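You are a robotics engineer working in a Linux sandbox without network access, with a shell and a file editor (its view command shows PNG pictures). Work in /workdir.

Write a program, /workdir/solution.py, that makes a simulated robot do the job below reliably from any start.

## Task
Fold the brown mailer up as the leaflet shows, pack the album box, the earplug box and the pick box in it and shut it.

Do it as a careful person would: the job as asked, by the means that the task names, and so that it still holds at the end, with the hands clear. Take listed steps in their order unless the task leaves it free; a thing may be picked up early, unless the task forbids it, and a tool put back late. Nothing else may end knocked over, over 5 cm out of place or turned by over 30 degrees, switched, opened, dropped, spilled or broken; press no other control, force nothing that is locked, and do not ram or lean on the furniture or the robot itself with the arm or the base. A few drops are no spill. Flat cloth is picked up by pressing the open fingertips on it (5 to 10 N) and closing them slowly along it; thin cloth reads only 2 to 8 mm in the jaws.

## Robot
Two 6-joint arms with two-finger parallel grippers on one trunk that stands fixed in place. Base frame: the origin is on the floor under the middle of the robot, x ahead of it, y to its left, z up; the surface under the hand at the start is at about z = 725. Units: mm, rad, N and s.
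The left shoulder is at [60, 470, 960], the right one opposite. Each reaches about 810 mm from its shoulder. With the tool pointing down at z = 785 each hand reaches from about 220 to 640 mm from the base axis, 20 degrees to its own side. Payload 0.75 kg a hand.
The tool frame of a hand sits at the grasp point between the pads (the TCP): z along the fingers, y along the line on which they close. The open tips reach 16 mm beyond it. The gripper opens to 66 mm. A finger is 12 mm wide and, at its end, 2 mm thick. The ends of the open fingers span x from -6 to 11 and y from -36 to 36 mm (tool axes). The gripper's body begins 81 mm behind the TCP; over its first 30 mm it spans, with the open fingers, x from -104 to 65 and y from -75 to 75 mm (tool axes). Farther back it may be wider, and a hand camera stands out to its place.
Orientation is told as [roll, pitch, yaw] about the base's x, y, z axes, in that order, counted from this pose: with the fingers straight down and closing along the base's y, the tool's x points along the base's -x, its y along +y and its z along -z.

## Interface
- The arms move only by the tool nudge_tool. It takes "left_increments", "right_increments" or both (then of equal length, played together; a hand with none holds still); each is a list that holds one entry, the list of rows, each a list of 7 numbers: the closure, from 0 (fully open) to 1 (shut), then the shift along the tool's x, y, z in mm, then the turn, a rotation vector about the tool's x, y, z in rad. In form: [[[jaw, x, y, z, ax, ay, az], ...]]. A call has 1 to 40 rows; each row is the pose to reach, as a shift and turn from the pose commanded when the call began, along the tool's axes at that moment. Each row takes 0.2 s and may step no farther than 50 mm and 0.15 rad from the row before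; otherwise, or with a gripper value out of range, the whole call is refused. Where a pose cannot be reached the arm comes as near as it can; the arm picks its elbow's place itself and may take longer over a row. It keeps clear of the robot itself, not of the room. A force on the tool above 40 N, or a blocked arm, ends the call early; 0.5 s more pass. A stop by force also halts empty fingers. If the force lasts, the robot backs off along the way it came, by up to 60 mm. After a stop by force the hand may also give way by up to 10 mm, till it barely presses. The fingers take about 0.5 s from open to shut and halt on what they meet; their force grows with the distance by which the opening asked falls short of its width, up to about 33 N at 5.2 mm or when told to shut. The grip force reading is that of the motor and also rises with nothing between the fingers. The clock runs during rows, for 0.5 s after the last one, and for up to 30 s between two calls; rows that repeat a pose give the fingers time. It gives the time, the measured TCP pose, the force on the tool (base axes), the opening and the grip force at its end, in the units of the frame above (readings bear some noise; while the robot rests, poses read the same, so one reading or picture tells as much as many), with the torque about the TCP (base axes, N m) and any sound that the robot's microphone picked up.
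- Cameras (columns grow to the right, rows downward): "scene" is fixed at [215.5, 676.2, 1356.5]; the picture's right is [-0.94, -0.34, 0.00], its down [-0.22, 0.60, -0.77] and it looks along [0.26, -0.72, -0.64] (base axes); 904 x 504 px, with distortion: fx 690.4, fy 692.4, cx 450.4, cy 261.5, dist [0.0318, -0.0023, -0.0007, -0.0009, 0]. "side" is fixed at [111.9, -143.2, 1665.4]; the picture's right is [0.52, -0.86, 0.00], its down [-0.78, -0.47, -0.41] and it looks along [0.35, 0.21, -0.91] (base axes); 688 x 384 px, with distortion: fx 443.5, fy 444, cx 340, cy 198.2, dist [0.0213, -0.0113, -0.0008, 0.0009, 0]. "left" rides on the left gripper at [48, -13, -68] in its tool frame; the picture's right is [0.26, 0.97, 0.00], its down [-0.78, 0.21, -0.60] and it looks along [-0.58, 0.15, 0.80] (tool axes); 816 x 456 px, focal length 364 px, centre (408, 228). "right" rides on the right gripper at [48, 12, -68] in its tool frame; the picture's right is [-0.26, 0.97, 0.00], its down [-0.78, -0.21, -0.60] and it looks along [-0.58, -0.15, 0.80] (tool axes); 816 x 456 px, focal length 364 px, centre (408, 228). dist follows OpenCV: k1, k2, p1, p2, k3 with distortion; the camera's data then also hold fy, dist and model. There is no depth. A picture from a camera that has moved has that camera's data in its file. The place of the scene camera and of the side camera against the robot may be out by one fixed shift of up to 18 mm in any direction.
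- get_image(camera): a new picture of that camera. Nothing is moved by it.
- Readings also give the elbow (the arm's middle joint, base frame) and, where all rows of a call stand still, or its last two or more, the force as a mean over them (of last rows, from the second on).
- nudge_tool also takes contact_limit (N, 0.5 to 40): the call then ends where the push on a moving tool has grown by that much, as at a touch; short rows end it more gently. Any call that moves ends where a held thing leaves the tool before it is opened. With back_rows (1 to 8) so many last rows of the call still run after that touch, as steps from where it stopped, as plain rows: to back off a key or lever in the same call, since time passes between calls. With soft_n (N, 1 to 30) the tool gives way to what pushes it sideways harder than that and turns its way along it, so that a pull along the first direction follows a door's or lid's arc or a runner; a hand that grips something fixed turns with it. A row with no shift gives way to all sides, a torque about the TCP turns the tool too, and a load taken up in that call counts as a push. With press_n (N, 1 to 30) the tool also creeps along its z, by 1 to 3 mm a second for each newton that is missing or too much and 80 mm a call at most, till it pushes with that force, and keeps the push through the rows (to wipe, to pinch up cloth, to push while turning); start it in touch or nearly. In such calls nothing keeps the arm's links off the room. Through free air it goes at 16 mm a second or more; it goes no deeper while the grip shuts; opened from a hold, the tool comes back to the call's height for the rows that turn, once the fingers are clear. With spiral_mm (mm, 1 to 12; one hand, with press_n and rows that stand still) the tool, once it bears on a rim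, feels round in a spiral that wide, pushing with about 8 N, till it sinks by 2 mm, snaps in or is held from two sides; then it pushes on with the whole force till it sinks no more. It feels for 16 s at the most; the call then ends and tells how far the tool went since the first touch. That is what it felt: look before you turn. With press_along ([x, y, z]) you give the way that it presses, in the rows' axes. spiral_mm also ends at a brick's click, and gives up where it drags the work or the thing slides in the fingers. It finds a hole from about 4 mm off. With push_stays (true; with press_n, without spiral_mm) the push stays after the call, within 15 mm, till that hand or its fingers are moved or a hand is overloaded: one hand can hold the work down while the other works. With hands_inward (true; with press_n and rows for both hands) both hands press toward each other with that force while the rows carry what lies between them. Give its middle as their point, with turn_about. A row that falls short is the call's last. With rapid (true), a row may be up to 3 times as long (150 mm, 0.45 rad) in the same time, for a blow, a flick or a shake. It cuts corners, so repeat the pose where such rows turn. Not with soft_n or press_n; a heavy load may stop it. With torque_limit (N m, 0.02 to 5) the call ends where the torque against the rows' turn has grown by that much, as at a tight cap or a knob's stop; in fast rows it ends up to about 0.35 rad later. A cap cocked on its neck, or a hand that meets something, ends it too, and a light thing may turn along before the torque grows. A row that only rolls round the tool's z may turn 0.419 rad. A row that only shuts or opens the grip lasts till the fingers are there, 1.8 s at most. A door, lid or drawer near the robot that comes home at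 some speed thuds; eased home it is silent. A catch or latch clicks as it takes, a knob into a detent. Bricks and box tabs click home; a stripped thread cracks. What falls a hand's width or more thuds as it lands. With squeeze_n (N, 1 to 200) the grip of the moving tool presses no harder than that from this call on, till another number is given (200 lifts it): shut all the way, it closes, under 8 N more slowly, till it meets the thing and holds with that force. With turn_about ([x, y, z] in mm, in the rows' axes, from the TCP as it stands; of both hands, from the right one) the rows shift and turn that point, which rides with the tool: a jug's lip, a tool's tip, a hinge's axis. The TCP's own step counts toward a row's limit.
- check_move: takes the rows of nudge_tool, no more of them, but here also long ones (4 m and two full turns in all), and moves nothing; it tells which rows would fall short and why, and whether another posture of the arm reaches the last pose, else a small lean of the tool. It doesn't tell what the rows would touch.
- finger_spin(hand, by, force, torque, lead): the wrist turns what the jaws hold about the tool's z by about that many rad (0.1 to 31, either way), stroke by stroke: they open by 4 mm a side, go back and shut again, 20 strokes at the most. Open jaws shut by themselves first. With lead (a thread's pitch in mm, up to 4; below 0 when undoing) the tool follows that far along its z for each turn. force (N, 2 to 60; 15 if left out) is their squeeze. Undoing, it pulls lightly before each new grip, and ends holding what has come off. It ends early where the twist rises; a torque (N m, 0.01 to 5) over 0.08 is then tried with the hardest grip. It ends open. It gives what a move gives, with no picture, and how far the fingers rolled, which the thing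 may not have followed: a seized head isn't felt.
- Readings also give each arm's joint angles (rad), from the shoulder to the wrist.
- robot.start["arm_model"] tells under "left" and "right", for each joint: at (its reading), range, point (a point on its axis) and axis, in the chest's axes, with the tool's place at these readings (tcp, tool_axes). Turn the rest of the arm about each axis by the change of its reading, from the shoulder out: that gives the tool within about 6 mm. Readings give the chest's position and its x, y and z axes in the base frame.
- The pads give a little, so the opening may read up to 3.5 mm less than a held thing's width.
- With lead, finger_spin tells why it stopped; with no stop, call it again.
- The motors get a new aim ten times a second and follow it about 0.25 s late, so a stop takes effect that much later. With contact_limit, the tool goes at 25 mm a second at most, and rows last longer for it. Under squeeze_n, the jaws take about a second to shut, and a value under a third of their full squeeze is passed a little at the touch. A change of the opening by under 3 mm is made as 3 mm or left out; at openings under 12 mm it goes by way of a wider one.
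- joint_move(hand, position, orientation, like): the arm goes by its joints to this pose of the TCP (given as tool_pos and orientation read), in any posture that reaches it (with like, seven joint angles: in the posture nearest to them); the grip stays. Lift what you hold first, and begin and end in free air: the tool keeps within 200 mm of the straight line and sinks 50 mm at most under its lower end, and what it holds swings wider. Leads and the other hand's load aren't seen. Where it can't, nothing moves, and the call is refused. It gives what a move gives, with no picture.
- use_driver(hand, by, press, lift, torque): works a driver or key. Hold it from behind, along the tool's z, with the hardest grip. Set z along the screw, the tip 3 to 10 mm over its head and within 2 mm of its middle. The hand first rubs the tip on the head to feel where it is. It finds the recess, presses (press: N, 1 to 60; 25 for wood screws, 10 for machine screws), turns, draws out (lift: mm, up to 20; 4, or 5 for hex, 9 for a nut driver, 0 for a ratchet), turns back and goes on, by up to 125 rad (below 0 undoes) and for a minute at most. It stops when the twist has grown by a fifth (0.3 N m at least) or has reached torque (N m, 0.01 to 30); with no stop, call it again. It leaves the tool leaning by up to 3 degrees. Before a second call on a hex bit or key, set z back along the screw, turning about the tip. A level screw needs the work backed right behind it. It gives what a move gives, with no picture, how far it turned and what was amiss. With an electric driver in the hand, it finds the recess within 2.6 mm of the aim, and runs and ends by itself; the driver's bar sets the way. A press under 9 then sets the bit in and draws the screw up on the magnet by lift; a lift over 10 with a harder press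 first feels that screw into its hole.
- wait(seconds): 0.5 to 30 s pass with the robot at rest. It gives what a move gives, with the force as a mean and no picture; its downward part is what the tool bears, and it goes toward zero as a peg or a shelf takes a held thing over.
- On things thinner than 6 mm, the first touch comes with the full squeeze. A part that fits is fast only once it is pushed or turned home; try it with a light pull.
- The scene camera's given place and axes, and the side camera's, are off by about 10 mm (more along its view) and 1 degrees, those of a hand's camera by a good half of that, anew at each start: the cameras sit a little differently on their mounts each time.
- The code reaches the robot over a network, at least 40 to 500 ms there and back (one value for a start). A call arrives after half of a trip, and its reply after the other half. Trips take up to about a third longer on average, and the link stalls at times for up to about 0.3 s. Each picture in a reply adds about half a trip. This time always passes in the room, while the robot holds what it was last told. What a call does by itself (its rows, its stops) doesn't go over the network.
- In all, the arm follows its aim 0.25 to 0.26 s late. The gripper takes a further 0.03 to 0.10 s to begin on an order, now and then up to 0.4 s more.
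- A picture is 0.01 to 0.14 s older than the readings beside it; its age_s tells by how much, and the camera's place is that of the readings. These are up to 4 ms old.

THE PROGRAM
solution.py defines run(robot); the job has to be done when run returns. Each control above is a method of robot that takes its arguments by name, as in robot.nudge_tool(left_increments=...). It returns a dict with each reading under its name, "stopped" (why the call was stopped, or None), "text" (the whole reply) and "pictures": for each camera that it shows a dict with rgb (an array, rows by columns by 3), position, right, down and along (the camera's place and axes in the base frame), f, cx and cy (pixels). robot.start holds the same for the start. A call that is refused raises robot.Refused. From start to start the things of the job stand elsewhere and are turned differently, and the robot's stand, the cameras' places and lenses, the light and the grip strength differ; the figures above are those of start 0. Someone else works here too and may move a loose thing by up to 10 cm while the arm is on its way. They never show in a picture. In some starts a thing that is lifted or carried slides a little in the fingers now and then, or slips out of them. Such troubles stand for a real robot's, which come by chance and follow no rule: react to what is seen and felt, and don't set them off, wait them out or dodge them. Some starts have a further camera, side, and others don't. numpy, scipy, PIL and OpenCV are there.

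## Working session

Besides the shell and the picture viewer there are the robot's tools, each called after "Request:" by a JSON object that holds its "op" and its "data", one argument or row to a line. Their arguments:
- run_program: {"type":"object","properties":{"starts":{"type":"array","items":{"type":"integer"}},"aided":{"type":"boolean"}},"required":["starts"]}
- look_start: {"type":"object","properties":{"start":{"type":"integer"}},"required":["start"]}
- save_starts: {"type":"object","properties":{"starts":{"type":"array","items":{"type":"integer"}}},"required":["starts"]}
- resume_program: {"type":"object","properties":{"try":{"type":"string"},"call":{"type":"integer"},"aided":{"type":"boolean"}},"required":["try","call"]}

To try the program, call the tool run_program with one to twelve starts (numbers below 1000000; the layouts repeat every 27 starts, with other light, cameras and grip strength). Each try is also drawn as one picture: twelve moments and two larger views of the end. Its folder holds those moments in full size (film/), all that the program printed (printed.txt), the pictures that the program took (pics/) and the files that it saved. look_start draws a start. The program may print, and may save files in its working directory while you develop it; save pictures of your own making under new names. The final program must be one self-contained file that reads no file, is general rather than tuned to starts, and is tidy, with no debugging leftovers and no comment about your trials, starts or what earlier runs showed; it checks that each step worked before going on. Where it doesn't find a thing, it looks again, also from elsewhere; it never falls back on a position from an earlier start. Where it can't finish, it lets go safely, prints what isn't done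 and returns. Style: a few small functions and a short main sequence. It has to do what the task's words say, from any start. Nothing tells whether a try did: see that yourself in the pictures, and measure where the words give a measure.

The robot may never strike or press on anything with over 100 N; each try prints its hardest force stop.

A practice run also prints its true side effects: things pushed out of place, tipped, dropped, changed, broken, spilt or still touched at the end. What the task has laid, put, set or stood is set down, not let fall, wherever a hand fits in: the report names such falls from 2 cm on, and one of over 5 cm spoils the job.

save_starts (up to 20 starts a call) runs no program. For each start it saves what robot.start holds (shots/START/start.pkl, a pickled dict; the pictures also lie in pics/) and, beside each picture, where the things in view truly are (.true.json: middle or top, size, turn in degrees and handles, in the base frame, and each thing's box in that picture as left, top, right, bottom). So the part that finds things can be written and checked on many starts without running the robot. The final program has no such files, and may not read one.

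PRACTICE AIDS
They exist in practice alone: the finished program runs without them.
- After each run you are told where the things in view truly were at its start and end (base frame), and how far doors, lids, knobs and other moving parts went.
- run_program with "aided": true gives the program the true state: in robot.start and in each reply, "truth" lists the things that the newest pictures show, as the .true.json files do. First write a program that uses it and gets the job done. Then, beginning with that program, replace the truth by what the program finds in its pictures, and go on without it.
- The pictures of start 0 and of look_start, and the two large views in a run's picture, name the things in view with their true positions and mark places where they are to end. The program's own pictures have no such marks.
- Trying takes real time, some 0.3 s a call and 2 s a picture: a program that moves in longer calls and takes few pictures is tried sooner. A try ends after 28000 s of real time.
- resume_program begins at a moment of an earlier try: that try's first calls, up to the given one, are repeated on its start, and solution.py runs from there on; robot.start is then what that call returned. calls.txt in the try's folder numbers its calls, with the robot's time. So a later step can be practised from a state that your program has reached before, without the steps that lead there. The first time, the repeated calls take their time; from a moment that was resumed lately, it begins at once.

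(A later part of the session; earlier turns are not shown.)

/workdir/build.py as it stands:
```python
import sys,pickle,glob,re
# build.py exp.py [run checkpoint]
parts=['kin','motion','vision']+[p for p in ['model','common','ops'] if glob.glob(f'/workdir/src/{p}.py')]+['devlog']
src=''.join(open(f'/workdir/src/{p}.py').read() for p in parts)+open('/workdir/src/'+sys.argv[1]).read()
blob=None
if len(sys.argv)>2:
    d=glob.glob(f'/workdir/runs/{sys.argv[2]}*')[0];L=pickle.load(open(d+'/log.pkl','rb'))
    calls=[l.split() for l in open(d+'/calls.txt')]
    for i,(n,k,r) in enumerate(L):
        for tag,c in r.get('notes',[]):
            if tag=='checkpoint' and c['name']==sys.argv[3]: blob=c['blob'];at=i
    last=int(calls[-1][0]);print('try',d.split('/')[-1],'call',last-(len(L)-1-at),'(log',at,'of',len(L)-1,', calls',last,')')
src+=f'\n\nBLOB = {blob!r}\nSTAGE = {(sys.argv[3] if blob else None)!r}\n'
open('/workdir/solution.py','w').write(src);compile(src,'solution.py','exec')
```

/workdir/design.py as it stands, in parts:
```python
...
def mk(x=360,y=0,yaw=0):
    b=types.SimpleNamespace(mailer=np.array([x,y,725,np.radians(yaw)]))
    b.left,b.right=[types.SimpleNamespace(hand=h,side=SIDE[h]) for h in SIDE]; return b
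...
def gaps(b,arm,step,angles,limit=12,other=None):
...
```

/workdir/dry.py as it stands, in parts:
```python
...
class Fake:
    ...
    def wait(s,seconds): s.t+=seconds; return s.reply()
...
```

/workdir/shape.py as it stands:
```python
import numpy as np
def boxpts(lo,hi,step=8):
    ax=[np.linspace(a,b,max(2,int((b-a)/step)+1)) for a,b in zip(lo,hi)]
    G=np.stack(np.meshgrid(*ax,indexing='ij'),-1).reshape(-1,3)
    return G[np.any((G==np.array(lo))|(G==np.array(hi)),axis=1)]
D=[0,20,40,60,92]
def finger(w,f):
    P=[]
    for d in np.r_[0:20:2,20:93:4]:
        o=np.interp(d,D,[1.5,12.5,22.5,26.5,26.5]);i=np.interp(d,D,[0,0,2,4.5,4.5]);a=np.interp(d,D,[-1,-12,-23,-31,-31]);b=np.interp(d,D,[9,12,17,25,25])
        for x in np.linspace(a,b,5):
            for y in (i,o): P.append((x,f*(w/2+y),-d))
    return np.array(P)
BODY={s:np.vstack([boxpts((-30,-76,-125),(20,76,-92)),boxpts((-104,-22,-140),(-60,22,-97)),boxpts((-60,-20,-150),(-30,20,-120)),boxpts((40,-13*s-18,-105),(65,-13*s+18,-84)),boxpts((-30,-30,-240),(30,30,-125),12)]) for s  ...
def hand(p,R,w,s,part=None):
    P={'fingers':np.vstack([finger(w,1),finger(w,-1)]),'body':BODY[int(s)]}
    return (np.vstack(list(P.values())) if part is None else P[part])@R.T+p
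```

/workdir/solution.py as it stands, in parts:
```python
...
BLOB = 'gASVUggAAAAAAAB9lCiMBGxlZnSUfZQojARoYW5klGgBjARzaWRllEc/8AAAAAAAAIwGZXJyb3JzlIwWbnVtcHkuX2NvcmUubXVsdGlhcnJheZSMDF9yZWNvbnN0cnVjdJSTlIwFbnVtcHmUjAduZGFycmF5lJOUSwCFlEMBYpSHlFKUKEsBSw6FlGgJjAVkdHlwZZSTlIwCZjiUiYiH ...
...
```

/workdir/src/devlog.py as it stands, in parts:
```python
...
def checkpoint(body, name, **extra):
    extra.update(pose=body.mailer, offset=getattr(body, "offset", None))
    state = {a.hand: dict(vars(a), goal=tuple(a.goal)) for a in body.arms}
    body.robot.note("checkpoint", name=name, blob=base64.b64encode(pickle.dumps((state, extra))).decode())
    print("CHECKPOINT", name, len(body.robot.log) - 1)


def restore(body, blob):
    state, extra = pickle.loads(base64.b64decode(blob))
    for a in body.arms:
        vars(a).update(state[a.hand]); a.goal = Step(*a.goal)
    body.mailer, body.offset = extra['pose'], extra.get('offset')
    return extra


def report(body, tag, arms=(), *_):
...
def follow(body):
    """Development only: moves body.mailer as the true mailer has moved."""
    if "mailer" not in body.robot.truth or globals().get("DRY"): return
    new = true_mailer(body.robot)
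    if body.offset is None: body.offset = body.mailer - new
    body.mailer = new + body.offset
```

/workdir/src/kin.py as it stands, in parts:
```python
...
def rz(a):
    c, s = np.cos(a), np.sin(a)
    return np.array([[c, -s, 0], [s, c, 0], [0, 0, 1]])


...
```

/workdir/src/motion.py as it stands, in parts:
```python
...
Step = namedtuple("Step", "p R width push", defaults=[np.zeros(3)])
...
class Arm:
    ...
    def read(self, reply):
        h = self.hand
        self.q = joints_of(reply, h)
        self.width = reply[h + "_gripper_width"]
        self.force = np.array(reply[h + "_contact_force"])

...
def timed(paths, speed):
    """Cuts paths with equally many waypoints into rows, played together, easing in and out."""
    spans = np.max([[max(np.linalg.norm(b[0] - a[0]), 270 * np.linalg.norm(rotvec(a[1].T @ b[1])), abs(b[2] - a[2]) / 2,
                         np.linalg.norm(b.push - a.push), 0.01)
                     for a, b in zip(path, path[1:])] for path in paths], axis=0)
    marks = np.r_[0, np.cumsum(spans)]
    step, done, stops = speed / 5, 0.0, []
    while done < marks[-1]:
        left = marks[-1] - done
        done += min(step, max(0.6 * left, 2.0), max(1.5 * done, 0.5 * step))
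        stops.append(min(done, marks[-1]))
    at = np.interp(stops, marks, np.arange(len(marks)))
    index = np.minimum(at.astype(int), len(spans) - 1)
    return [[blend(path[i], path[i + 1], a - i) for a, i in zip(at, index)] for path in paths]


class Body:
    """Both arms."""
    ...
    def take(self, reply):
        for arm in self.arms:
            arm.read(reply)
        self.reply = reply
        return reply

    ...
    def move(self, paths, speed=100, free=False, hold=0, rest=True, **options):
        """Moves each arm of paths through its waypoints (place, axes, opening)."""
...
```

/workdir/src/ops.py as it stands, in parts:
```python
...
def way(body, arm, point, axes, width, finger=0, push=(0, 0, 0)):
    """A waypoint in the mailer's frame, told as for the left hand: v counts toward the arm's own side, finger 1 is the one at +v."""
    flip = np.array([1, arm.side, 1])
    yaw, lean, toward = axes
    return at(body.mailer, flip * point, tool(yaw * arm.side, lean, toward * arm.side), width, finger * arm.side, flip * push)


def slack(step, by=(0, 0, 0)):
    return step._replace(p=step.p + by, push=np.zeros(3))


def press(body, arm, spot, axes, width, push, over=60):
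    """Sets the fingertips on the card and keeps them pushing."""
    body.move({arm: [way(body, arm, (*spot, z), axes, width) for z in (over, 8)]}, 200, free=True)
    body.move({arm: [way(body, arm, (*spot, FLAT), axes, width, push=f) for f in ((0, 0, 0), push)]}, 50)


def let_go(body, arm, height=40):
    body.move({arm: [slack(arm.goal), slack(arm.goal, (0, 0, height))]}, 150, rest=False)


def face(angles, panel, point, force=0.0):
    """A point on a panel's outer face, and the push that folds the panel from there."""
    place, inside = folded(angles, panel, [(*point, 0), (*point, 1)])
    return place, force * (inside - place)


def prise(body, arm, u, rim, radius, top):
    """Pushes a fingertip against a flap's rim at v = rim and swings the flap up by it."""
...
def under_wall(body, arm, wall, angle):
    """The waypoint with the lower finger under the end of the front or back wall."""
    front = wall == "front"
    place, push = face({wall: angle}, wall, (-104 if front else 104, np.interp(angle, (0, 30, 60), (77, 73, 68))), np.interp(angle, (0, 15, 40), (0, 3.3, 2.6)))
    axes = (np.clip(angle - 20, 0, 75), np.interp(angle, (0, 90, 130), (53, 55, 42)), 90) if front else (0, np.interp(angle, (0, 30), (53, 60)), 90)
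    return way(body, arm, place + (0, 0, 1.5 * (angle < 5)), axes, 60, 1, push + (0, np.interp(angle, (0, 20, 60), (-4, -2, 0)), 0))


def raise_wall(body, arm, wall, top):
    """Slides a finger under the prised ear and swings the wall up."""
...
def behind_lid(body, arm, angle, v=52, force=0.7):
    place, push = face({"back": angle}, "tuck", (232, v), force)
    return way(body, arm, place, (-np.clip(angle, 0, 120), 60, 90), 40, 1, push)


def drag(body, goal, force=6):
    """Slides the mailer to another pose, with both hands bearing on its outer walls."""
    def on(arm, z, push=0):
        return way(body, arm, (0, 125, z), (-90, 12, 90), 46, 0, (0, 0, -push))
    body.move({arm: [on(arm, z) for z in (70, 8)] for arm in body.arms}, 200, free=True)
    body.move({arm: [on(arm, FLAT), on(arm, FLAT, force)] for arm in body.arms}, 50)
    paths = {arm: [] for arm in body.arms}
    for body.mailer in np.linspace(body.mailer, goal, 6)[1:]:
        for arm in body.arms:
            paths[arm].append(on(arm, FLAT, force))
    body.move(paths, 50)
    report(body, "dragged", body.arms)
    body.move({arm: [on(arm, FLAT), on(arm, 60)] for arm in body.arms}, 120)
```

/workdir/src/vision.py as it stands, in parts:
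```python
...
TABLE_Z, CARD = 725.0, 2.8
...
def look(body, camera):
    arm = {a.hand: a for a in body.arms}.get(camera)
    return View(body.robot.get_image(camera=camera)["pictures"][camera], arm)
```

Request:
{"op": "resume_program", "data": {
  "try": "014_start21",
  "call": 68,
  "aided": true
}}

```text
start 21: the program ran to its end; ended at 180 s after 11 calls; force stops 0; side effects: none; picture: runs/017_start21/film.png
truly, at the start (base frame, mm): brown mailer middle [347.0, 9.0, 726.0], turned -91.0 degrees; album box middle [275.0, 307.0, 733.0], turned 87.0 degrees; brown mailer inside top [351.0, 9.0, 728.0], turned -91.0 degrees; earplug box middle [574.0, -264.0, 733.0], turned 62.0 degrees; pick box middle [545.0, 206.0, 733.0], turned 86.0 degrees; brown mailer right outer wall middle [345.0, -110.0, 726.0], turned to -0.0 degrees (shut 90.0, open 0.0); brown mailer right wall top middle [344.0, -149.0, 726.0], turned to -0.0 degrees (shut 90.0, open 0.0); brown mailer right front ear middle [262.0, -90.0, 726.0], turned to -0.0 degrees (shut 90.0, open 0.0); brown mailer right back ear middle [428.0, -94.0, 726.0], turned to 0.0 degrees (shut 90.0, open 0.0); brown mailer right inner wall middle [343.0, -187.0, 726.0], turned to -0.0 degrees (shut 90.0, open 0.0); brown mailer front wall middle [263.0, 11.0, 726.0], turned to 0.0 degrees (shut 90.0, open 0.0); brown mailer back wall middle [432.0, 7.0, 726.0], turned to -0.0 degrees (shut 90.0, open 0.0); brown mailer right lid wing middle [511.0, -93.0, 726.0], turned to 0.0 degrees (shut 90.0, open 0.0); brown mailer left inner wall middle [352.0, 205.0, 726.0], turned to -0.0 degrees (shut 90.0, open 0.0); brown mailer lid middle [515.0, 5.0, 726.0], turned to -0.0 degrees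 (shut 90.0, open 0.0); brown mailer left wall top middle [351.0, 167.0, 726.0], turned to -0.0 degrees (shut 90.0, open 0.0)
truly, at the end (base frame, mm): brown mailer middle [348.0, 7.0, 746.0], turned -88.0 degrees; album box middle [275.0, 307.0, 733.0], turned 87.0 degrees; brown mailer inside top [352.0, 7.0, 746.0], turned -88.0 degrees; earplug box middle [574.0, -264.0, 733.0], turned 62.0 degrees; pick box middle [545.0, 206.0, 733.0], turned 86.0 degrees; brown mailer right front ear middle [275.0, -97.0, 778.0], turned to 0.1 degrees (shut 90.0, open 0.0); brown mailer right outer wall middle [351.0, -112.0, 746.0], turned to 0.1 degrees (shut 90.0, open 0.0); brown mailer right wall top middle [352.0, -151.0, 746.0], turned to -0.0 degrees (shut 90.0, open 0.0); brown mailer right inner wall middle [353.0, -189.0, 746.0], turned to -0.0 degrees (shut 90.0, open 0.0); brown mailer left wall top middle [345.0, 164.0, 750.0], turned to 1.8 degrees (shut 90.0, open 0.0); brown mailer left outer wall middle [346.0, 125.0, 748.0], turned to 3.4 degrees (shut 90.0, open 0.0); brown mailer left inner wall middle [346.0, 202.0, 753.0], turned to -0.5 degrees (shut 90.0, open 0.0); brown mailer left back ear middle [424.0, 108.0, 735.0], turned to 23.5 degrees (shut 90.0, open 0.0); brown mailer front wall middle [271.0, 4.0, 779.0], turned to 0.3 degrees (shut 90.0, open 0.0); brown mailer right back ear middle [430.0, -93.0, 727.0], turned to 0.2 degrees (shut 90.0, open 0.0); brown mailer left front ear middle [269.0, 106.0, 778.0], turned to 0.0 degrees (shut 90.0, open 0.0)
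truly, parts that move: brown mailer right outer wall turns from 90 (shut) to 0 (open) degrees: -0 at the start, -0 to 0.1 on the way, 0.1 at the end; brown mailer right wall top turns from 90 (shut) to 0 (open) degrees: -0 at the start, -0 to -0 on the way, -0 at the end; brown mailer right front ear turns from 90 (shut) to 0 (open) degrees: -0 at the start, -0 to 0.1 on the way, 0.1 at the end; brown mailer right back ear turns from 90 (shut) to 0 (open) degrees: 0 at the start, 0 to 0.2 on the way, 0.2 at the end; brown mailer right inner wall turns from 90 (shut) to 0 (open) degrees: -0 at the start, -0 to -0 on the way, -0 at the end; brown mailer front wall turns from 90 (shut) to 0 (open) degrees: 0 at the start, 0 to 0.3 on the way, 0.3 at the end; brown mailer back wall turns from 90 (shut) to 0 (open) degrees: -0 at the start, -0 to 61.6 on the way, 23.3 at the end; brown mailer right lid wing turns from 90 (shut) to 0 (open) degrees: 0 at the start, 0 to 0 on the way, 0 at the end
4 under: l(104,62,26) e(0,3,1) | M344,6,1 back=5 Lbe=35 Lout=3 Ltop=2
5 back 20: l(101,61,40) e(-0,3,-5) | M345,6,1 back=22 Lbe=31 Lout=3 Ltop=2
6 back 40: l(93,62,55) e(1,6,-6) | M345,6,1 back=42 Lbe=31 Lout=3 Ltop=2
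7 back 60: l(80,61,67) e(2,8,-7) | M345,6,1 back=62 Lbe=30 Lout=3
8 back free: | M344,6,2 back=24 Lbe=24 Lout=3 Ltop=2
CHECKPOINT back 9
{arm: [on(arm, z) for z in (70, 8)] for arm in body.arms}, 200, free=True)
    
  File "solution.py", line 221, in move
    self.send(commands, **options)
    
  File "solution.py", line 207, in send
    reply = self.take(self.robot.nudge_tool(**rows, **options))
                      
  File "solution.py", line 552, in call
    r = getattr(self.r, name)(**k)
           
Refused: row 6 steps farther than a row can; nothing moved
```

```bash
cd /workdir; python3 - <<'EOF'
import re
s=open('src/motion.py').read()
s=s.replace("270 * np.linalg.norm","330 * np.linalg.norm")
open('src/motion.py','w').write(s)
EOF
cat > d1.py <<'EOF'
from design import *
b=mk(305);L,R=b.left,b.right
for ax in [(-90,25,90),(-90,28,60),(-110,28,65)]:
  for u in (-70,-60):
    H=way(b,R,(u,30,3),ax,46);print('hold',ax,u,gaps(b,R,H,{}))
for ax in [(0,25,90),(0,30,60),(-20,28,65)]:
    print('prise',ax,gaps(b,L,way(b,L,(-72,125,0),ax,40,1),{}),'/',gaps(b,L,way(b,L,(-72,105,36),ax,40,1),{('front ear',1):55}))
H=way(b,R,(20,30,3),(0,16,40),0)
for tw in (90,65,55):
  for a in (0,30,60,90,110,135):
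    place,push=face({'front':a},'front',(-100,np.interp(a,(0,30,60),(77,73,68))))
    ax=(tw-90+np.clip(a-20,0,75),np.interp(a,(0,90,130),(53,55,42)),tw)
    print('front',tw,a,gaps(b,L,way(b,L,place,ax,60,1),{'front':a,('front ear',1):30*(a<95)},other=H))
EOF
python3 d1.py; grep -n -i "platform" *.py | head -3
```

```text
hold (-90, 25, 90) -70 f:base=-1 f:front=-1 f:platform=6 b:platform=0
hold (-90, 25, 90) -60 f:base=-1 f:front=-1 f:platform=16 b:platform=0
hold (-90, 28, 60) -70 f:base=-6 f:front=1 f:platform=20 b:platform=2
hold (-90, 28, 60) -60 f:base=-6 f:front=4 b:platform=12
hold (-110, 28, 65) -70 f:base=-2 f:front=-1 f:platform=10 b:platform=0
hold (-110, 28, 65) -60 f:base=-2 f:front=-1 b:platform=2
prise (0, 25, 90) f:Lfrontear=0 f:Louter=10 b:platform=0 / f:Lfrontear=-1 b:platform=10
prise (0, 30, 60) f:Lfrontear=-1 f:Louter=5 f:Ltop=10 b:platform=16 / f:Lfrontear=-1
prise (-20, 28, 65) f:Lfrontear=-2 f:Louter=6 b:platform=0 / f:Lfrontear=-1 b:platform=14
front 90 0 f:front=-1 f:Lfrontear=-3 f:platform=4 b:platform=0
front 90 30 f:front=-4 f:Lfrontear=-9 f:platform=6 b:platform=0
front 90 60 f:front=-5 f:Lfrontear=-5 f:platform=16 b:platform=7
front 90 90 f:front=-2 f:Lfrontear=-2
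front 90 110 f:front=-1 f:Lfrontear=-2
front 90 135 f:front=-2 f:Lfrontear=0
front 65 0 f:front=-3 f:Lfrontear=-12 f:Louter=6 f:platform=4 b:platform=0
front 65 30 f:front=-4 f:Lfrontear=-14 b:platform=0
front 65 60 f:front=-5 f:Lfrontear=-12 hand=31
front 65 90 f:front=-7 f:Lfrontear=-8 hand=18
front 65 110 f:front=-7 f:Lfrontear=-13 hand=15
front 65 135 f:front=-4 f:Lfrontear=-6 hand=11
front 55 0 f:front=-3 f:Lfrontear=-14 f:Louter=3 f:platform=0 b:platform=0 hand=28
front 55 30 f:front=-4 f:Lfrontear=-10 f:platform=15 b:platform=11 hand=27
front 55 60 f:front=-5 f:Lfrontear=-7 hand=24
front 55 90 f:front=-5 f:Lfrontear=-11 hand=11
front 55 110 f:front=-9 f:Lfrontear=-13 hand=4
front 55 135 f:front=-6 f:Lfrontear=-8 hand=3
design.py:26:        if d<20: out[part[0]+':platform']=round(d)
dry.py:25:            if d<20: warn[h+' platform']=min(warn.get(h+' platform',99),d)
```

View /workdir/runs/017_start21/film.png

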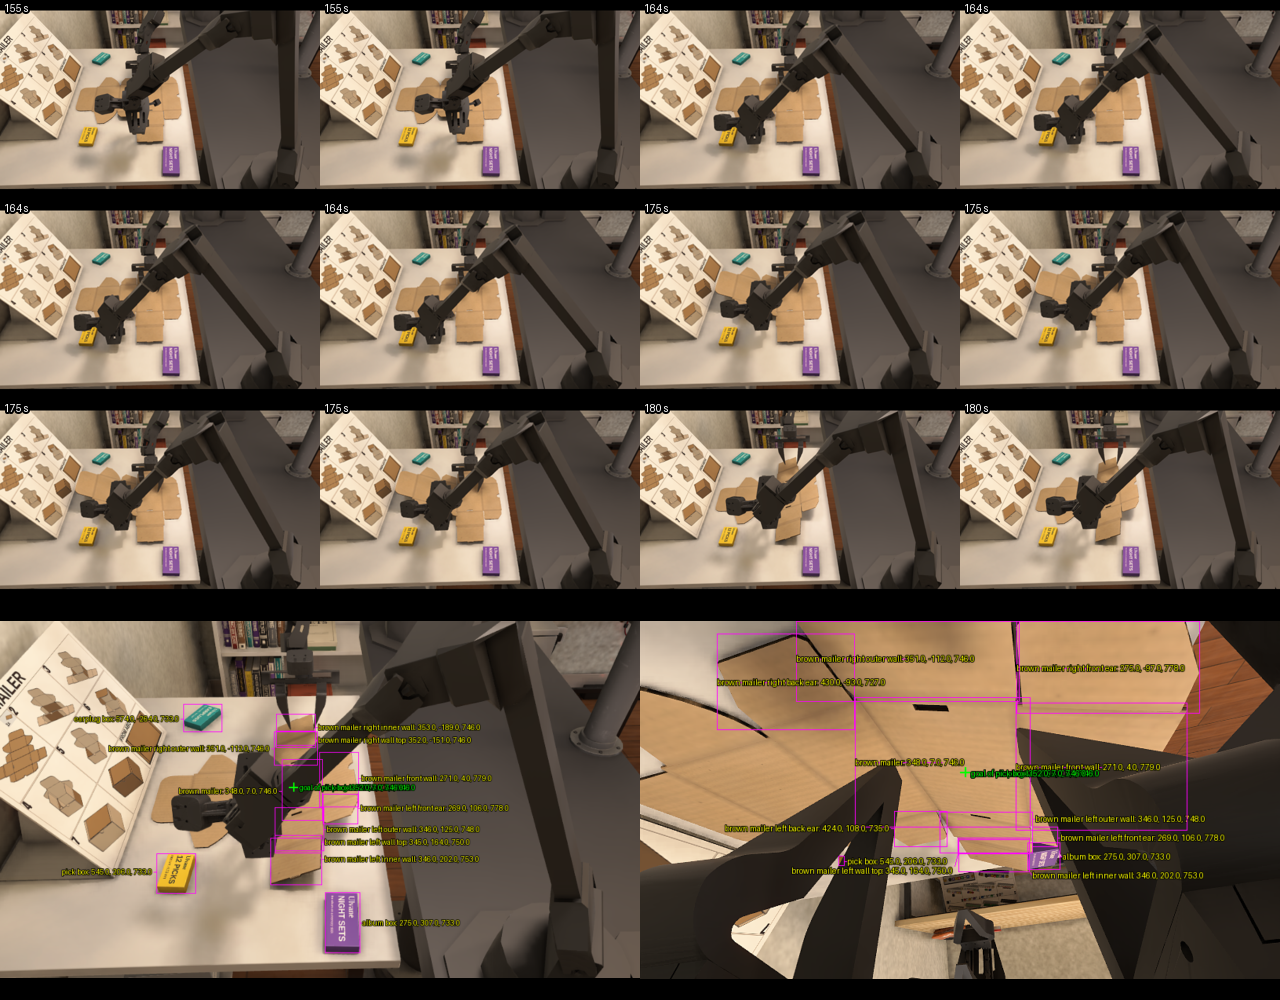

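```bash
cd /workdir; cat > d1.py <<'EOF'
from design import *
b=mk(300);L,R=b.left,b.right
H=way(b,R,(-12,25,3),(-90,25,90),46)
for ax,v,w in [((0,60,90),68,60),((0,62,90),72,60),((20,60,100),70,60),((-20,60,80),70,60),((180,58,90),70,60),((160,58,90),70,60),((200,58,90),70,60),((-30,58,90),70,60),((30,58,90),70,60)]:
  for a in (45,65,78):
    place,push=face({'back':a},'back',(104,v))
    print(ax,a,gaps(b,L,way(b,L,place,ax,w,1 if abs(ax[0])<90 else -1),{'back':a,('back ear',1):30},other=H))
print(gaps(b,R,H,{'back':78}))
EOF
python3 d1.py
```

```text
(0, 60, 90) 45 f:back=-8 f:lid=7 f:Lbackear=-7 f:Lwing=3 b:Lwing=11
(0, 60, 90) 65 f:back=-7 f:lid=4 f:Lbackear=-7 f:Lwing=2 b:Lwing=0
(0, 60, 90) 78 f:back=-6 f:lid=-12 f:tuck=7 f:Lbackear=-7 f:Lwing=-13 b:Lwing=-11
(0, 62, 90) 45 f:back=-6 f:lid=10 f:Lbackear=-5 f:Lwing=6
(0, 62, 90) 65 f:back=-6 f:lid=5 f:Lbackear=-6 f:Lwing=1 b:Lwing=2
(0, 62, 90) 78 f:back=-5 f:lid=-10 f:Lbackear=-6 f:Lwing=-12 b:Lwing=0
(20, 60, 100) 45 f:back=-7 f:lid=11 f:Lbackear=-14 f:Lwing=8
(20, 60, 100) 65 f:back=-8 f:lid=-3 f:Lbackear=-10 f:Lwing=-5 b:Lwing=5
(20, 60, 100) 78 f:back=-8 f:lid=-13 f:Lbackear=-8 f:Lwing=-14 b:Lwing=0
(-20, 60, 80) 45 f:back=-4 f:lid=6 f:Lbackear=-4 f:Lwing=0 b:Lwing=5
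(-20, 60, 80) 65 f:back=-4 f:lid=9 f:Lbackear=-4 f:Lwing=6 b:Lwing=-11
(-20, 60, 80) 78 f:back=-4 f:lid=-2 f:tuck=3 f:Lbackear=-4 f:Lwing=-7 b:Lwing=-12
(180, 58, 90) 45 f:back=-6 f:lid=9 f:Lbackear=-14 f:Lwing=5 b:Lwing=2
(180, 58, 90) 65 f:back=-7 f:lid=10 f:Lbackear=-13 f:Lwing=6 b:Lwing=1
(180, 58, 90) 78 f:back=-8 f:lid=0 f:tuck=6 f:Lbackear=-12 f:Lwing=-4 b:Lwing=-1
(160, 58, 90) 45 f:back=-6 f:lid=7 f:Lbackear=-7 f:Lwing=4 b:Lwing=0
(160, 58, 90) 65 f:back=-7 f:lid=8 f:Lbackear=-8 f:Lwing=2 b:Lwing=-10
(160, 58, 90) 78 f:back=-8 f:lid=10 f:Lbackear=-8 f:Lwing=6 b:Lwing=3 hand=30
(200, 58, 90) 45 f:back=-6 f:lid=11 f:Lbackear=-14 f:Lwing=8 b:Lwing=1
(200, 58, 90) 65 f:back=-6 f:lid=-5 f:tuck=12 f:Lbackear=-13 f:Lwing=-7 b:Lwing=3
(200, 58, 90) 78 f:back=-7 f:lid=-14 f:tuck=9 f:Lbackear=-13 f:Lwing=-13 b:Lwing=-6
(-30, 58, 90) 45 f:back=-4 f:lid=3 f:Lbackear=-4 f:Lwing=-14
(-30, 58, 90) 65 f:back=-4 f:lid=6 f:Lbackear=-4 f:Lwing=1 b:Lwing=3
(-30, 58, 90) 78 f:back=-4 f:lid=9 f:Lbackear=-4 f:Lwing=4 b:Lwing=-6 hand=32
(30, 58, 90) 45 f:back=-8 f:lid=-1 f:Lbackear=-10 f:Lwing=-1 b:Lwing=8
(30, 58, 90) 65 f:back=-9 f:lid=-13 f:tuck=12 f:Lbackear=-8 f:Lwing=-9 b:Lwing=-4
(30, 58, 90) 78 f:back=-8 f:lid=3 f:tuck=8 f:Lbackear=-7 f:Lwing=-4 b:Lwing=-12
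f:base=-1 f:front=9 b:back=7 b:lid=1 b:Rbackear=10 b:Rwing=0
```

```bash
cd /workdir; python3 - <<'EOF'
s=open('src/ops.py').read()
s=s[:s.index("def drag")]+'''def drag(body, goal):
    """Slides the mailer to another pose under the hands that bear on it."""
    start, grips = body.mailer, {arm: arm.goal for arm in body.arms}
    paths = {arm: [] for arm in body.arms}
    for body.mailer in np.linspace(start, goal, 6):
        turn = rz(body.mailer[3] - start[3])
        for arm, step in grips.items():
            paths[arm].append(Step(body.mailer[:3] + turn @ (step.p - start[:3]), turn @ step.R, step.width, np.array([0, 0, -7.0])))
    body.move(paths, 50)
    report(body, "dragged", body.arms)


def hold_side(body, arm, force=14):
    press(body, arm, (0, 140), (-90, 30, 90), 50, (0, 0, -force))
'''
s=s.replace("(-np.clip(angle, 0, 120), 60, 90)","(-np.clip(angle, 0, 95), 60, 90)")
open('src/ops.py','w').write(s)
EOF
cat > src/exp6.py <<'EOF'


def main(robot):
    body = Body(robot); L, R = body.arms
    restore(body, BLOB); follow(body)
    press(body, R, (-10, 25), (-90, 25, 90), 46, (0, -1, -16))
    raise_wall(body, L, "back", 60)
    g = L.goal
    body.move({L: [slack(g), slack(g, (0, 50, 10)), slack(g, (-30, 80, 20))]}, 150); report(body, "back free")
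    hold_side(body, L, 10)
    drag(body, np.array([368, 0, TABLE_Z, 0])); follow(body)
    let_go(body, R)
    press(body, R, (-80, 30), (-90, 25, 90), 46, (0, -4, -17))
    let_go(body, L)
    prise(body, L, -80, 124.7, 44.7, 55); report(body, "free")
    hold_side(body, L, 8)
    let_go(body, R); follow(body)
    press(body, R, (20, 30), (0, 16, 40), 0, (0, 0, -16))
    let_go(body, L)
    checkpoint(body, "fear")
    raise_wall(body, L, "front", 135)
    look(body, "scene")
    body.move({L: [under_wall(body, L, "front", a) for a in (120, 100, 85)]}, 80); report(body, "back off")
    body.move({L: [slack(L.goal, (0, 50, 10))]}, 100); report(body, "front free")
    checkpoint(body, "front")
    look(body, "scene")
EOF
python3 build.py exp6.py 014 lifted; V=1 python3 dry.py
```

```text
try 014_start21 call 68 (log 40 of 40 , calls 68 )
4 under; 5 back 20; 6 back 40; 7 back 60; 8 back free; 11 dragged; 18 prised; 19 free; 27 under; 28 front 45; 29 front 90; 30 front 135; 31 back off; 32 front free; 
time 100 calls 32
```

Request:
{"op": "resume_program", "data": {
  "try": "014_start21",
  "call": 68,
  "aided": true
}}

```text
start 21: the program ran to its end; ended at 254 s after 34 calls; force stops 0; side effects: mailer is still touched; picture: runs/018_start21/film.png
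truly, at the start (base frame, mm): brown mailer middle [347.0, 9.0, 726.0], turned -91.0 degrees; album box middle [275.0, 307.0, 733.0], turned 87.0 degrees; brown mailer inside top [351.0, 9.0, 728.0], turned -91.0 degrees; earplug box middle [574.0, -264.0, 733.0], turned 62.0 degrees; pick box middle [545.0, 206.0, 733.0], turned 86.0 degrees; brown mailer right outer wall middle [345.0, -110.0, 726.0], turned to -0.0 degrees (shut 90.0, open 0.0); brown mailer right wall top middle [344.0, -149.0, 726.0], turned to -0.0 degrees (shut 90.0, open 0.0); brown mailer right front ear middle [262.0, -90.0, 726.0], turned to -0.0 degrees (shut 90.0, open 0.0); brown mailer right back ear middle [428.0, -94.0, 726.0], turned to 0.0 degrees (shut 90.0, open 0.0); brown mailer right inner wall middle [343.0, -187.0, 726.0], turned to -0.0 degrees (shut 90.0, open 0.0); brown mailer front wall middle [263.0, 11.0, 726.0], turned to 0.0 degrees (shut 90.0, open 0.0); brown mailer back wall middle [432.0, 7.0, 726.0], turned to -0.0 degrees (shut 90.0, open 0.0); brown mailer right lid wing middle [511.0, -93.0, 726.0], turned to 0.0 degrees (shut 90.0, open 0.0); brown mailer left inner wall middle [352.0, 205.0, 726.0], turned to -0.0 degrees (shut 90.0, open 0.0); brown mailer lid middle [515.0, 5.0, 726.0], turned to -0.0 degrees (shut 90.0, open 0.0); brown mailer left wall top middle [351.0, 167.0, 726.0], turned to -0.0 degrees (shut 90.0, open 0.0)
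truly, at the end (base frame, mm): brown mailer middle [368.0, 8.0, 726.0], turned -99.0 degrees; album box middle [275.0, 307.0, 733.0], turned 87.0 degrees; brown mailer inside top [372.0, 7.0, 728.0], turned -99.0 degrees; earplug box middle [574.0, -264.0, 733.0], turned 62.0 degrees; pick box middle [545.0, 206.0, 733.0], turned 86.0 degrees; brown mailer left front ear middle [321.0, 117.0, 758.0], turned to 23.7 degrees (shut 90.0, open 0.0); brown mailer back wall middle [449.0, -6.0, 740.0], turned to 22.6 degrees (shut 90.0, open 0.0); brown mailer right back ear middle [430.0, -105.0, 740.0], turned to 0.2 degrees (shut 90.0, open 0.0); brown mailer right outer wall middle [348.0, -109.0, 727.0], turned to 0.2 degrees (shut 90.0, open 0.0); brown mailer front wall middle [298.0, 20.0, 754.0], turned to 50.9 degrees (shut 90.0, open 0.0); brown mailer left outer wall middle [387.0, 125.0, 728.0], turned to 2.7 degrees (shut 90.0, open 0.0); brown mailer left wall top middle [394.0, 164.0, 730.0], turned to 2.1 degrees (shut 90.0, open 0.0); brown mailer right front ear middle [282.0, -81.0, 753.0], turned to 0.1 degrees (shut 90.0, open 0.0); brown mailer right wall top middle [342.0, -148.0, 727.0], turned to -0.1 degrees (shut 90.0, open 0.0); brown mailer left inner wall middle [400.0, 201.0, 733.0], turned to -0.4 degrees (shut 90.0, open 0.0); brown mailer lid middle [524.0, -18.0, 771.0], turned to -0.6 degrees (shut 90.0, open 0.0)
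truly, parts that move: brown mailer right outer wall turns from 90 (shut) to 0 (open) degrees: -0 at the start, -0 to 2.5 on the way, 0.2 at the end; brown mailer right wall top turns from 90 (shut) to 0 (open) degrees: -0 at the start, -0.1 to -0 on the way, -0.1 at the end; brown mailer right front ear turns from 90 (shut) to 0 (open) degrees: -0 at the start, -0 to 0.1 on the way, 0.1 at the end; brown mailer right back ear turns from 90 (shut) to 0 (open) degrees: 0 at the start, 0 to 0.2 on the way, 0.2 at the end; brown mailer right inner wall turns from 90 (shut) to 0 (open) degrees: -0 at the start, -0 to -0 on the way, -0 at the end; brown mailer front wall turns from 90 (shut) to 0 (open) degrees: 0 at the start, 0 to 96.9 on the way, 50.9 at the end; brown mailer back wall turns from 90 (shut) to 0 (open) degrees: -0 at the start, -0 to 63 on the way, 22.6 at the end; brown mailer right lid wing turns from 90 (shut) to 0 (open) degrees: 0 at the start, 0 to 0 on the way, 0 at the end
4 under: l(105,62,26) e(1,3,1) | M344,6,1 back=6 Lbe=35 Lout=3 Ltop=2
5 back 20: l(100,61,39) e(-1,2,-5) | M344,6,1 back=22 Lbe=30 Lout=3 Ltop=2
6 back 40: l(93,61,56) e(0,5,-6) | M344,6,1 back=42 Lbe=30 Lout=3 Ltop=2
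7 back 60: l(80,61,67) e(2,8,-7) | M344,6,1 back=63 Lbe=30 Lout=3
8 back free: | M343,7,2 back=22 Lbe=24 Lout=4 Ltop=2
11 dragged: l(-8,137,5) e(-8,-3,2) r(-22,-19,5) e(-12,6,2) | M351,7,1 back=22 Lbe=24 Ltop=2
18 prised: l(-81,91,44) e(-1,2,-2) | M352,6,1 back=22 Lbe=24 Lfe=54 Lout=3 Ltop=2
19 free: | M352,6,1 back=22 Lbe=24 Lfe=24 Lout=3 Ltop=2
CHECKPOINT fear 25
27 under: l(-109,59,24) e(-5,1,-1) | M352,6,1 back=22 front=6 Lbe=24 Lfe=33 Lout=3 Ltop=2
28 front 45: l(-84,57,57) e(-8,2,-4) | M353,6,2 t11 back=23 front=14 Lbe=24 Lfe=30 Lout=4 Ltop=2 Rout=2
29 front 90: l(-25,66,61) e(-3,3,-4) | M355,7,0 t7 back=23 front=75 Lbe=24 Lfe=25 Lout=4 Ltop=2 Rout=2
30 front 135: l(8,61,45) e(-10,-1,-2) | M367,8,-9 back=23 front=97 Lbe=24 Lfe=24 Ltop=2
32 back off: | M368,8,-9 back=23 front=67 Lbe=24 Lfe=24 Lout=3 Ltop=2
33 front free: | M368,8,-9 back=23 front=51 Lfe=24 Lout=3 Ltop=2
CHECKPOINT front 33
```

```bash
cd /workdir; ls pics | head -50; python3 - <<'EOF'
import cv2,glob,numpy as np
im=cv2.imread('shots/0/pics/'+sorted(f.split('/')[-1] for f in glob.glob('shots/0/pics/*scene.png'))[0])
c=im[0:310,105:405];cv2.imwrite('pics/a.png',cv2.resize(c,None,fx=3.6,fy=3.6,interpolation=cv2.INTER_CUBIC))
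EOF
```

```text
a.png
m_scene0.png
m_scene1.png
m_side0.png
m_side1.png
```

View /workdir/pics/a.png

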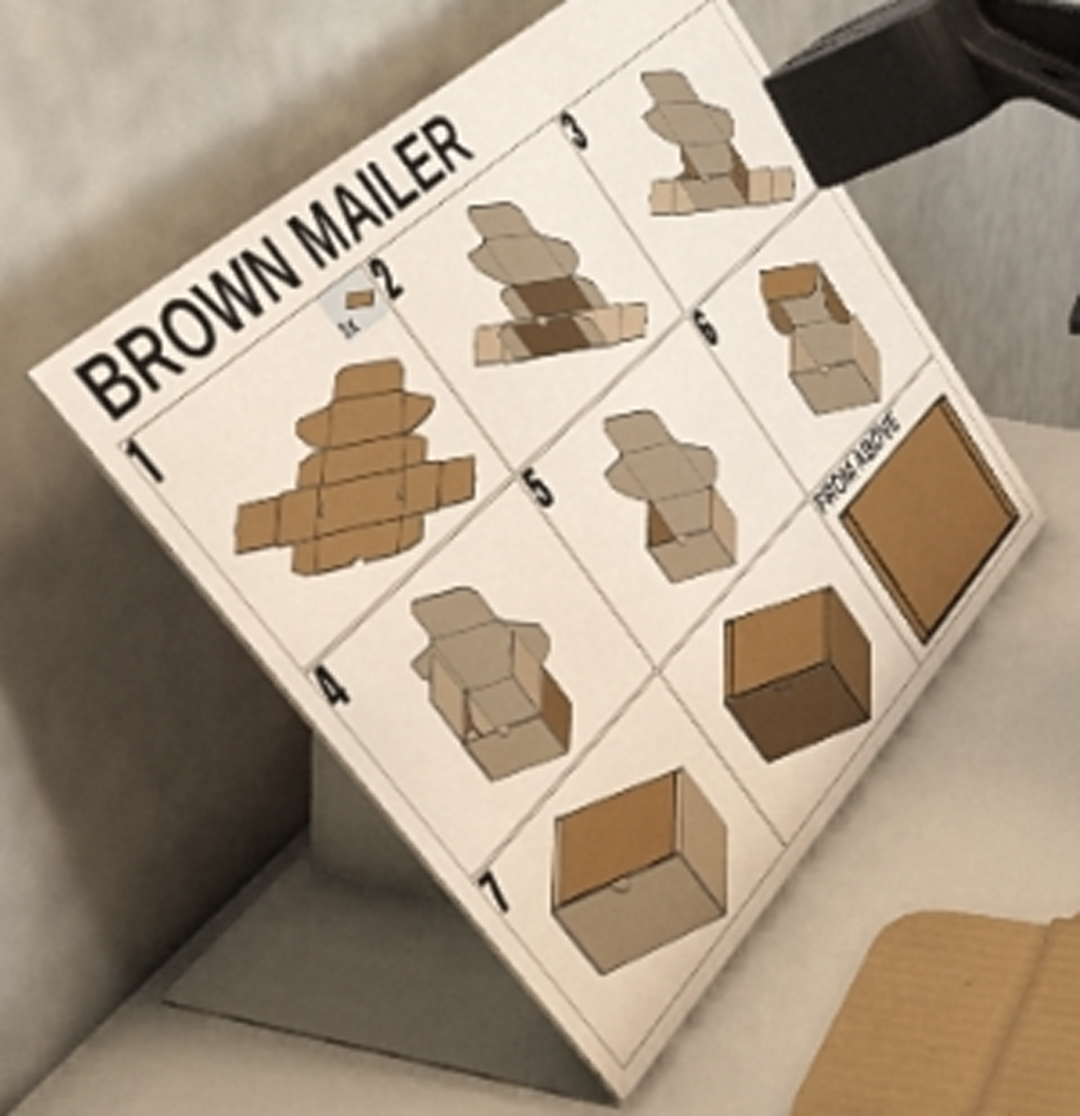

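```bash
cd /workdir; cat > src/exp7.py <<'EOF'


def main(robot):
    body = Body(robot); L, R = body.arms
    restore(body, BLOB)
    body.move({L: [slack(L.goal, (0, 40, 40))]}, 150); follow(body)
    hold_side(body, L, 8)
    let_go(body, R); follow(body)
    press(body, R, (20, 35), (0, 14, 0), 50, (0, 0, -18))
    let_go(body, L, 100)
    def on(a, f=2.6):
        place, push = face({"front": a}, "front", (-104, 35), f)
        return way(body, L, place, (0, 35, 125), 0, 0, push)
    s = on(40, 0)
    body.move({L: [slack(s, (-25, 20, 70)), slack(s, (-25, 0, 0))]}, 150, free=True)
    checkpoint(body, "ready")
    for top, dwell in ((100, 0), (100, 12), (120, 0), (145, 0)):
        body.move({L: [on(a) for a in np.linspace(50, top, 8)]}, 60); report(body, f"top {top}", [L])
        if dwell: body.take(robot.wait(seconds=dwell)); report(body, "dwell")
        body.move({L: [on(a, 0) for a in np.linspace(top, 42, 6)]}, 90); report(body, "free")
    look(body, "scene")
    checkpoint(body, "over")
EOF
python3 build.py exp7.py 018 front; V=1 python3 dry.py
```

```text
try 018_start21 call 101 (log 33 of 34 , calls 102 )
9 top 100; 10 free; 11 top 100; 12 dwell; 13 free; 14 top 120; 15 free; 16 top 145; 17 free; 
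time 62 calls 17
!! left wrist straight 8:5 9:5 10:6 11:5 13:6 14:5 15:5 16:3 17:3
!! left platform 8:0 9:0 10:0 11:3 13:0 14:3 15:0 16:3 17:0
!! left j5 8:3 9:4
!! hands 16:14 17:18
```

```bash
cd /workdir; sed -i 's/(0, 35, 125)/(0, 36, 92)/; s/(-104, 35)/(-104, 45)/; s/(145, 0)/(142, 0)/; s/(-25, 20, 70)/(-12, 20, 70)/; s/(-25, 0, 0)/(-12, 0, 0)/' src/exp7.py; python3 build.py exp7.py 018 front; V=1 python3 dry.py
```

```text
try 018_start21 call 101 (log 33 of 34 , calls 102 )
9 top 100; 10 free; 11 top 100; 12 dwell; 13 free; 14 top 120; 15 free; 16 top 142; 17 free; 
time 62 calls 17
!! left platform 8:13 9:19
!! hands 14:20 15:25 16:16 17:16
```

Request:
{"op": "resume_program", "data": {
  "try": "018_start21",
  "call": 101,
  "aided": true
}}

```text
start 21: the program ran to its end; ended at 316 s after 18 calls; force stops 0; side effects: mailer is still touched; picture: runs/019_start21/film.png
truly, at the start (base frame, mm): brown mailer middle [347.0, 9.0, 726.0], turned -91.0 degrees; album box middle [275.0, 307.0, 733.0], turned 87.0 degrees; brown mailer inside top [351.0, 9.0, 728.0], turned -91.0 degrees; earplug box middle [574.0, -264.0, 733.0], turned 62.0 degrees; pick box middle [545.0, 206.0, 733.0], turned 86.0 degrees; brown mailer right outer wall middle [345.0, -110.0, 726.0], turned to -0.0 degrees (shut 90.0, open 0.0); brown mailer right wall top middle [344.0, -149.0, 726.0], turned to -0.0 degrees (shut 90.0, open 0.0); brown mailer right front ear middle [262.0, -90.0, 726.0], turned to -0.0 degrees (shut 90.0, open 0.0); brown mailer right back ear middle [428.0, -94.0, 726.0], turned to 0.0 degrees (shut 90.0, open 0.0); brown mailer right inner wall middle [343.0, -187.0, 726.0], turned to -0.0 degrees (shut 90.0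, open 0.0); brown mailer front wall middle [263.0, 11.0, 726.0], turned to 0.0 degrees (shut 90.0, open 0.0); brown mailer back wall middle [432.0, 7.0, 726.0], turned to -0.0 degrees (shut 90.0, open 0.0); brown mailer right lid wing middle [511.0, -93.0, 726.0], turned to 0.0 degrees (shut 90.0, open 0.0); brown mailer left inner wall middle [352.0, 205.0, 726.0], turned to -0.0 degrees (shut 90.0, open 0.0); brown mailer lid middle [515.0, 5.0, 726.0], turned to -0.0 degrees (shut 90.0, open 0.0); brown mailer left wall top middle [351.0, 167.0, 726.0], turned to -0.0 degrees (shut 90.0, open 0.0)
truly, at the end (base frame, mm): brown mailer middle [377.0, 3.0, 726.0], turned -99.0 degrees; album box middle [275.0, 307.0, 733.0], turned 87.0 degrees; brown mailer inside top [381.0, 2.0, 728.0], turned -99.0 degrees; earplug box middle [574.0, -264.0, 733.0], turned 62.0 degrees; pick box middle [545.0, 206.0, 733.0], turned 86.0 degrees; brown mailer left front ear middle [337.0, 112.0, 760.0], turned to 7.2 degrees (shut 90.0, open 0.0); brown mailer back wall middle [458.0, -10.0, 740.0], turned to 22.3 degrees (shut 90.0, open 0.0); brown mailer front wall middle [318.0, 12.0, 760.0], turned to 72.9 degrees (shut 90.0, open 0.0); brown mailer right back ear middle [440.0, -110.0, 739.0], turned to 0.2 degrees (shut 90.0, open 0.0); brown mailer right outer wall middle [358.0, -115.0, 727.0], turned to 0.4 degrees (shut 90.0, open 0.0); brown mailer right front ear middle [302.0, -88.0, 759.0], turned to -1.0 degrees (shut 90.0, open 0.0); brown mailer left outer wall middle [396.0, 120.0, 727.0], turned to 0.0 degrees (shut 90.0, open 0.0); brown mailer right wall top middle [352.0, -153.0, 727.0], turned to 0.3 degrees (shut 90.0, open 0.0); brown mailer lid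 middle [534.0, -22.0, 771.0], turned to -0.7 degrees (shut 90.0, open 0.0); brown mailer left back ear middle [469.0, 89.0, 747.0], turned to 23.4 degrees (shut 90.0, open 0.0); brown mailer right lid wing middle [517.0, -119.0, 770.0], turned to 0.1 degrees (shut 90.0, open 0.0)
truly, parts that move: brown mailer right outer wall turns from 90 (shut) to 0 (open) degrees: -0 at the start, -0 to 2.5 on the way, 0.4 at the end; brown mailer right wall top turns from 90 (shut) to 0 (open) degrees: -0 at the start, -0.2 to 0.3 on the way, 0.3 at the end; brown mailer right front ear turns from 90 (shut) to 0 (open) degrees: -0 at the start, -4.5 to 0.1 on the way, -1 at the end; brown mailer right back ear turns from 90 (shut) to 0 (open) degrees: 0 at the start, 0 to 0.2 on the way, 0.2 at the end; brown mailer right inner wall turns from 90 (shut) to 0 (open) degrees: -0 at the start, -0 to -0 on the way, -0 at the end; brown mailer front wall turns from 90 (shut) to 0 (open) degrees: 0 at the start, 0 to 137.1 on the way, 72.9 at the end; brown mailer back wall turns from 90 (shut) to 0 (open) degrees: -0 at the start, -0 to 63 on the way, 22.3 at the end; brown mailer right lid wing turns from 90 (shut) to 0 (open) degrees: 0 at the start, 0 to 0.1 on the way, 0.1 at the end
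CHECKPOINT ready 8
9 top 100: l(-41,40,64) e(-1,-5,8) | M375,3,-9 back=22 front=100 Lbe=23 Lfe=22 Ltop=2
10 free: | M375,2,-9 back=22 front=39 Lbe=23 Lfe=22 Lout=3
11 top 100: l(-41,40,64) e(-0,-5,8) | M376,2,-9 back=22 front=100 Lbe=23 Lfe=21 Ltop=2
12 dwell: | M376,3,-9 back=22 front=101 Lbe=23 Lfe=15 Ltop=2
13 free: | M376,2,-9 back=22 front=43 Lbe=23 Lfe=18 Lout=2
14 top 120: l(-20,44,52) e(2,-1,2) | M377,2,-9 back=22 front=119 Lbe=23 Lfe=3 Ltop=4
15 free: | M377,2,-9 back=22 front=65 Lbe=23 Lfe=14
16 top 142: l(-11,43,37) e(-4,-2,0) | M377,3,-9 back=22 front=137 Lbe=23 Lfe=-4 Ltop=4 Rfe=-4
17 free: | M377,3,-9 back=22 front=73 Lbe=23 Lfe=7 Ltop=4
CHECKPOINT over 18
```

```bash
cd /workdir; cat > src/exp7.py <<'EOF'


def main(robot):
    body = Body(robot); L, R = body.arms
    restore(body, BLOB); follow(body)
    def on(a, f=2.6, r=55):
        place, push = face({"front": a}, "front", (-49 - r, 45), f)
        return way(body, L, place, (0, 30, 100), 0, 0, push)
    body.move({L: [slack(L.goal, (-5, 0, 0))]}, 150, free=True); report(body, "start", [L])
    for top, dwell in ((135, 0), (135, 15), (150, 0)):
        body.move({L: [on(a, r=50) for a in np.linspace(50, top, 8)]}, 70); report(body, f"top {top}", [L])
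        if dwell: body.take(robot.wait(seconds=dwell)); report(body, "dwell")
        body.move({L: [on(a, 0, 50) for a in np.linspace(top, 50, 6)]}, 90); report(body, "free")
    body.take(robot.wait(seconds=10)); report(body, "later")
    look(body, "scene")
    checkpoint(body, "over")
EOF
python3 build.py exp7.py 019 over; V=1 python3 dry.py
```

```text
try 019_start21 call 119 (log 18 of 18 , calls 119 )
1 start; 2 top 135; 3 free; 4 top 135; 5 dwell; 6 free; 7 top 150; 8 free; 9 later; 
time 45 calls 9
!! hands 2:20 3:24 4:20 6:24 7:15 8:16
```

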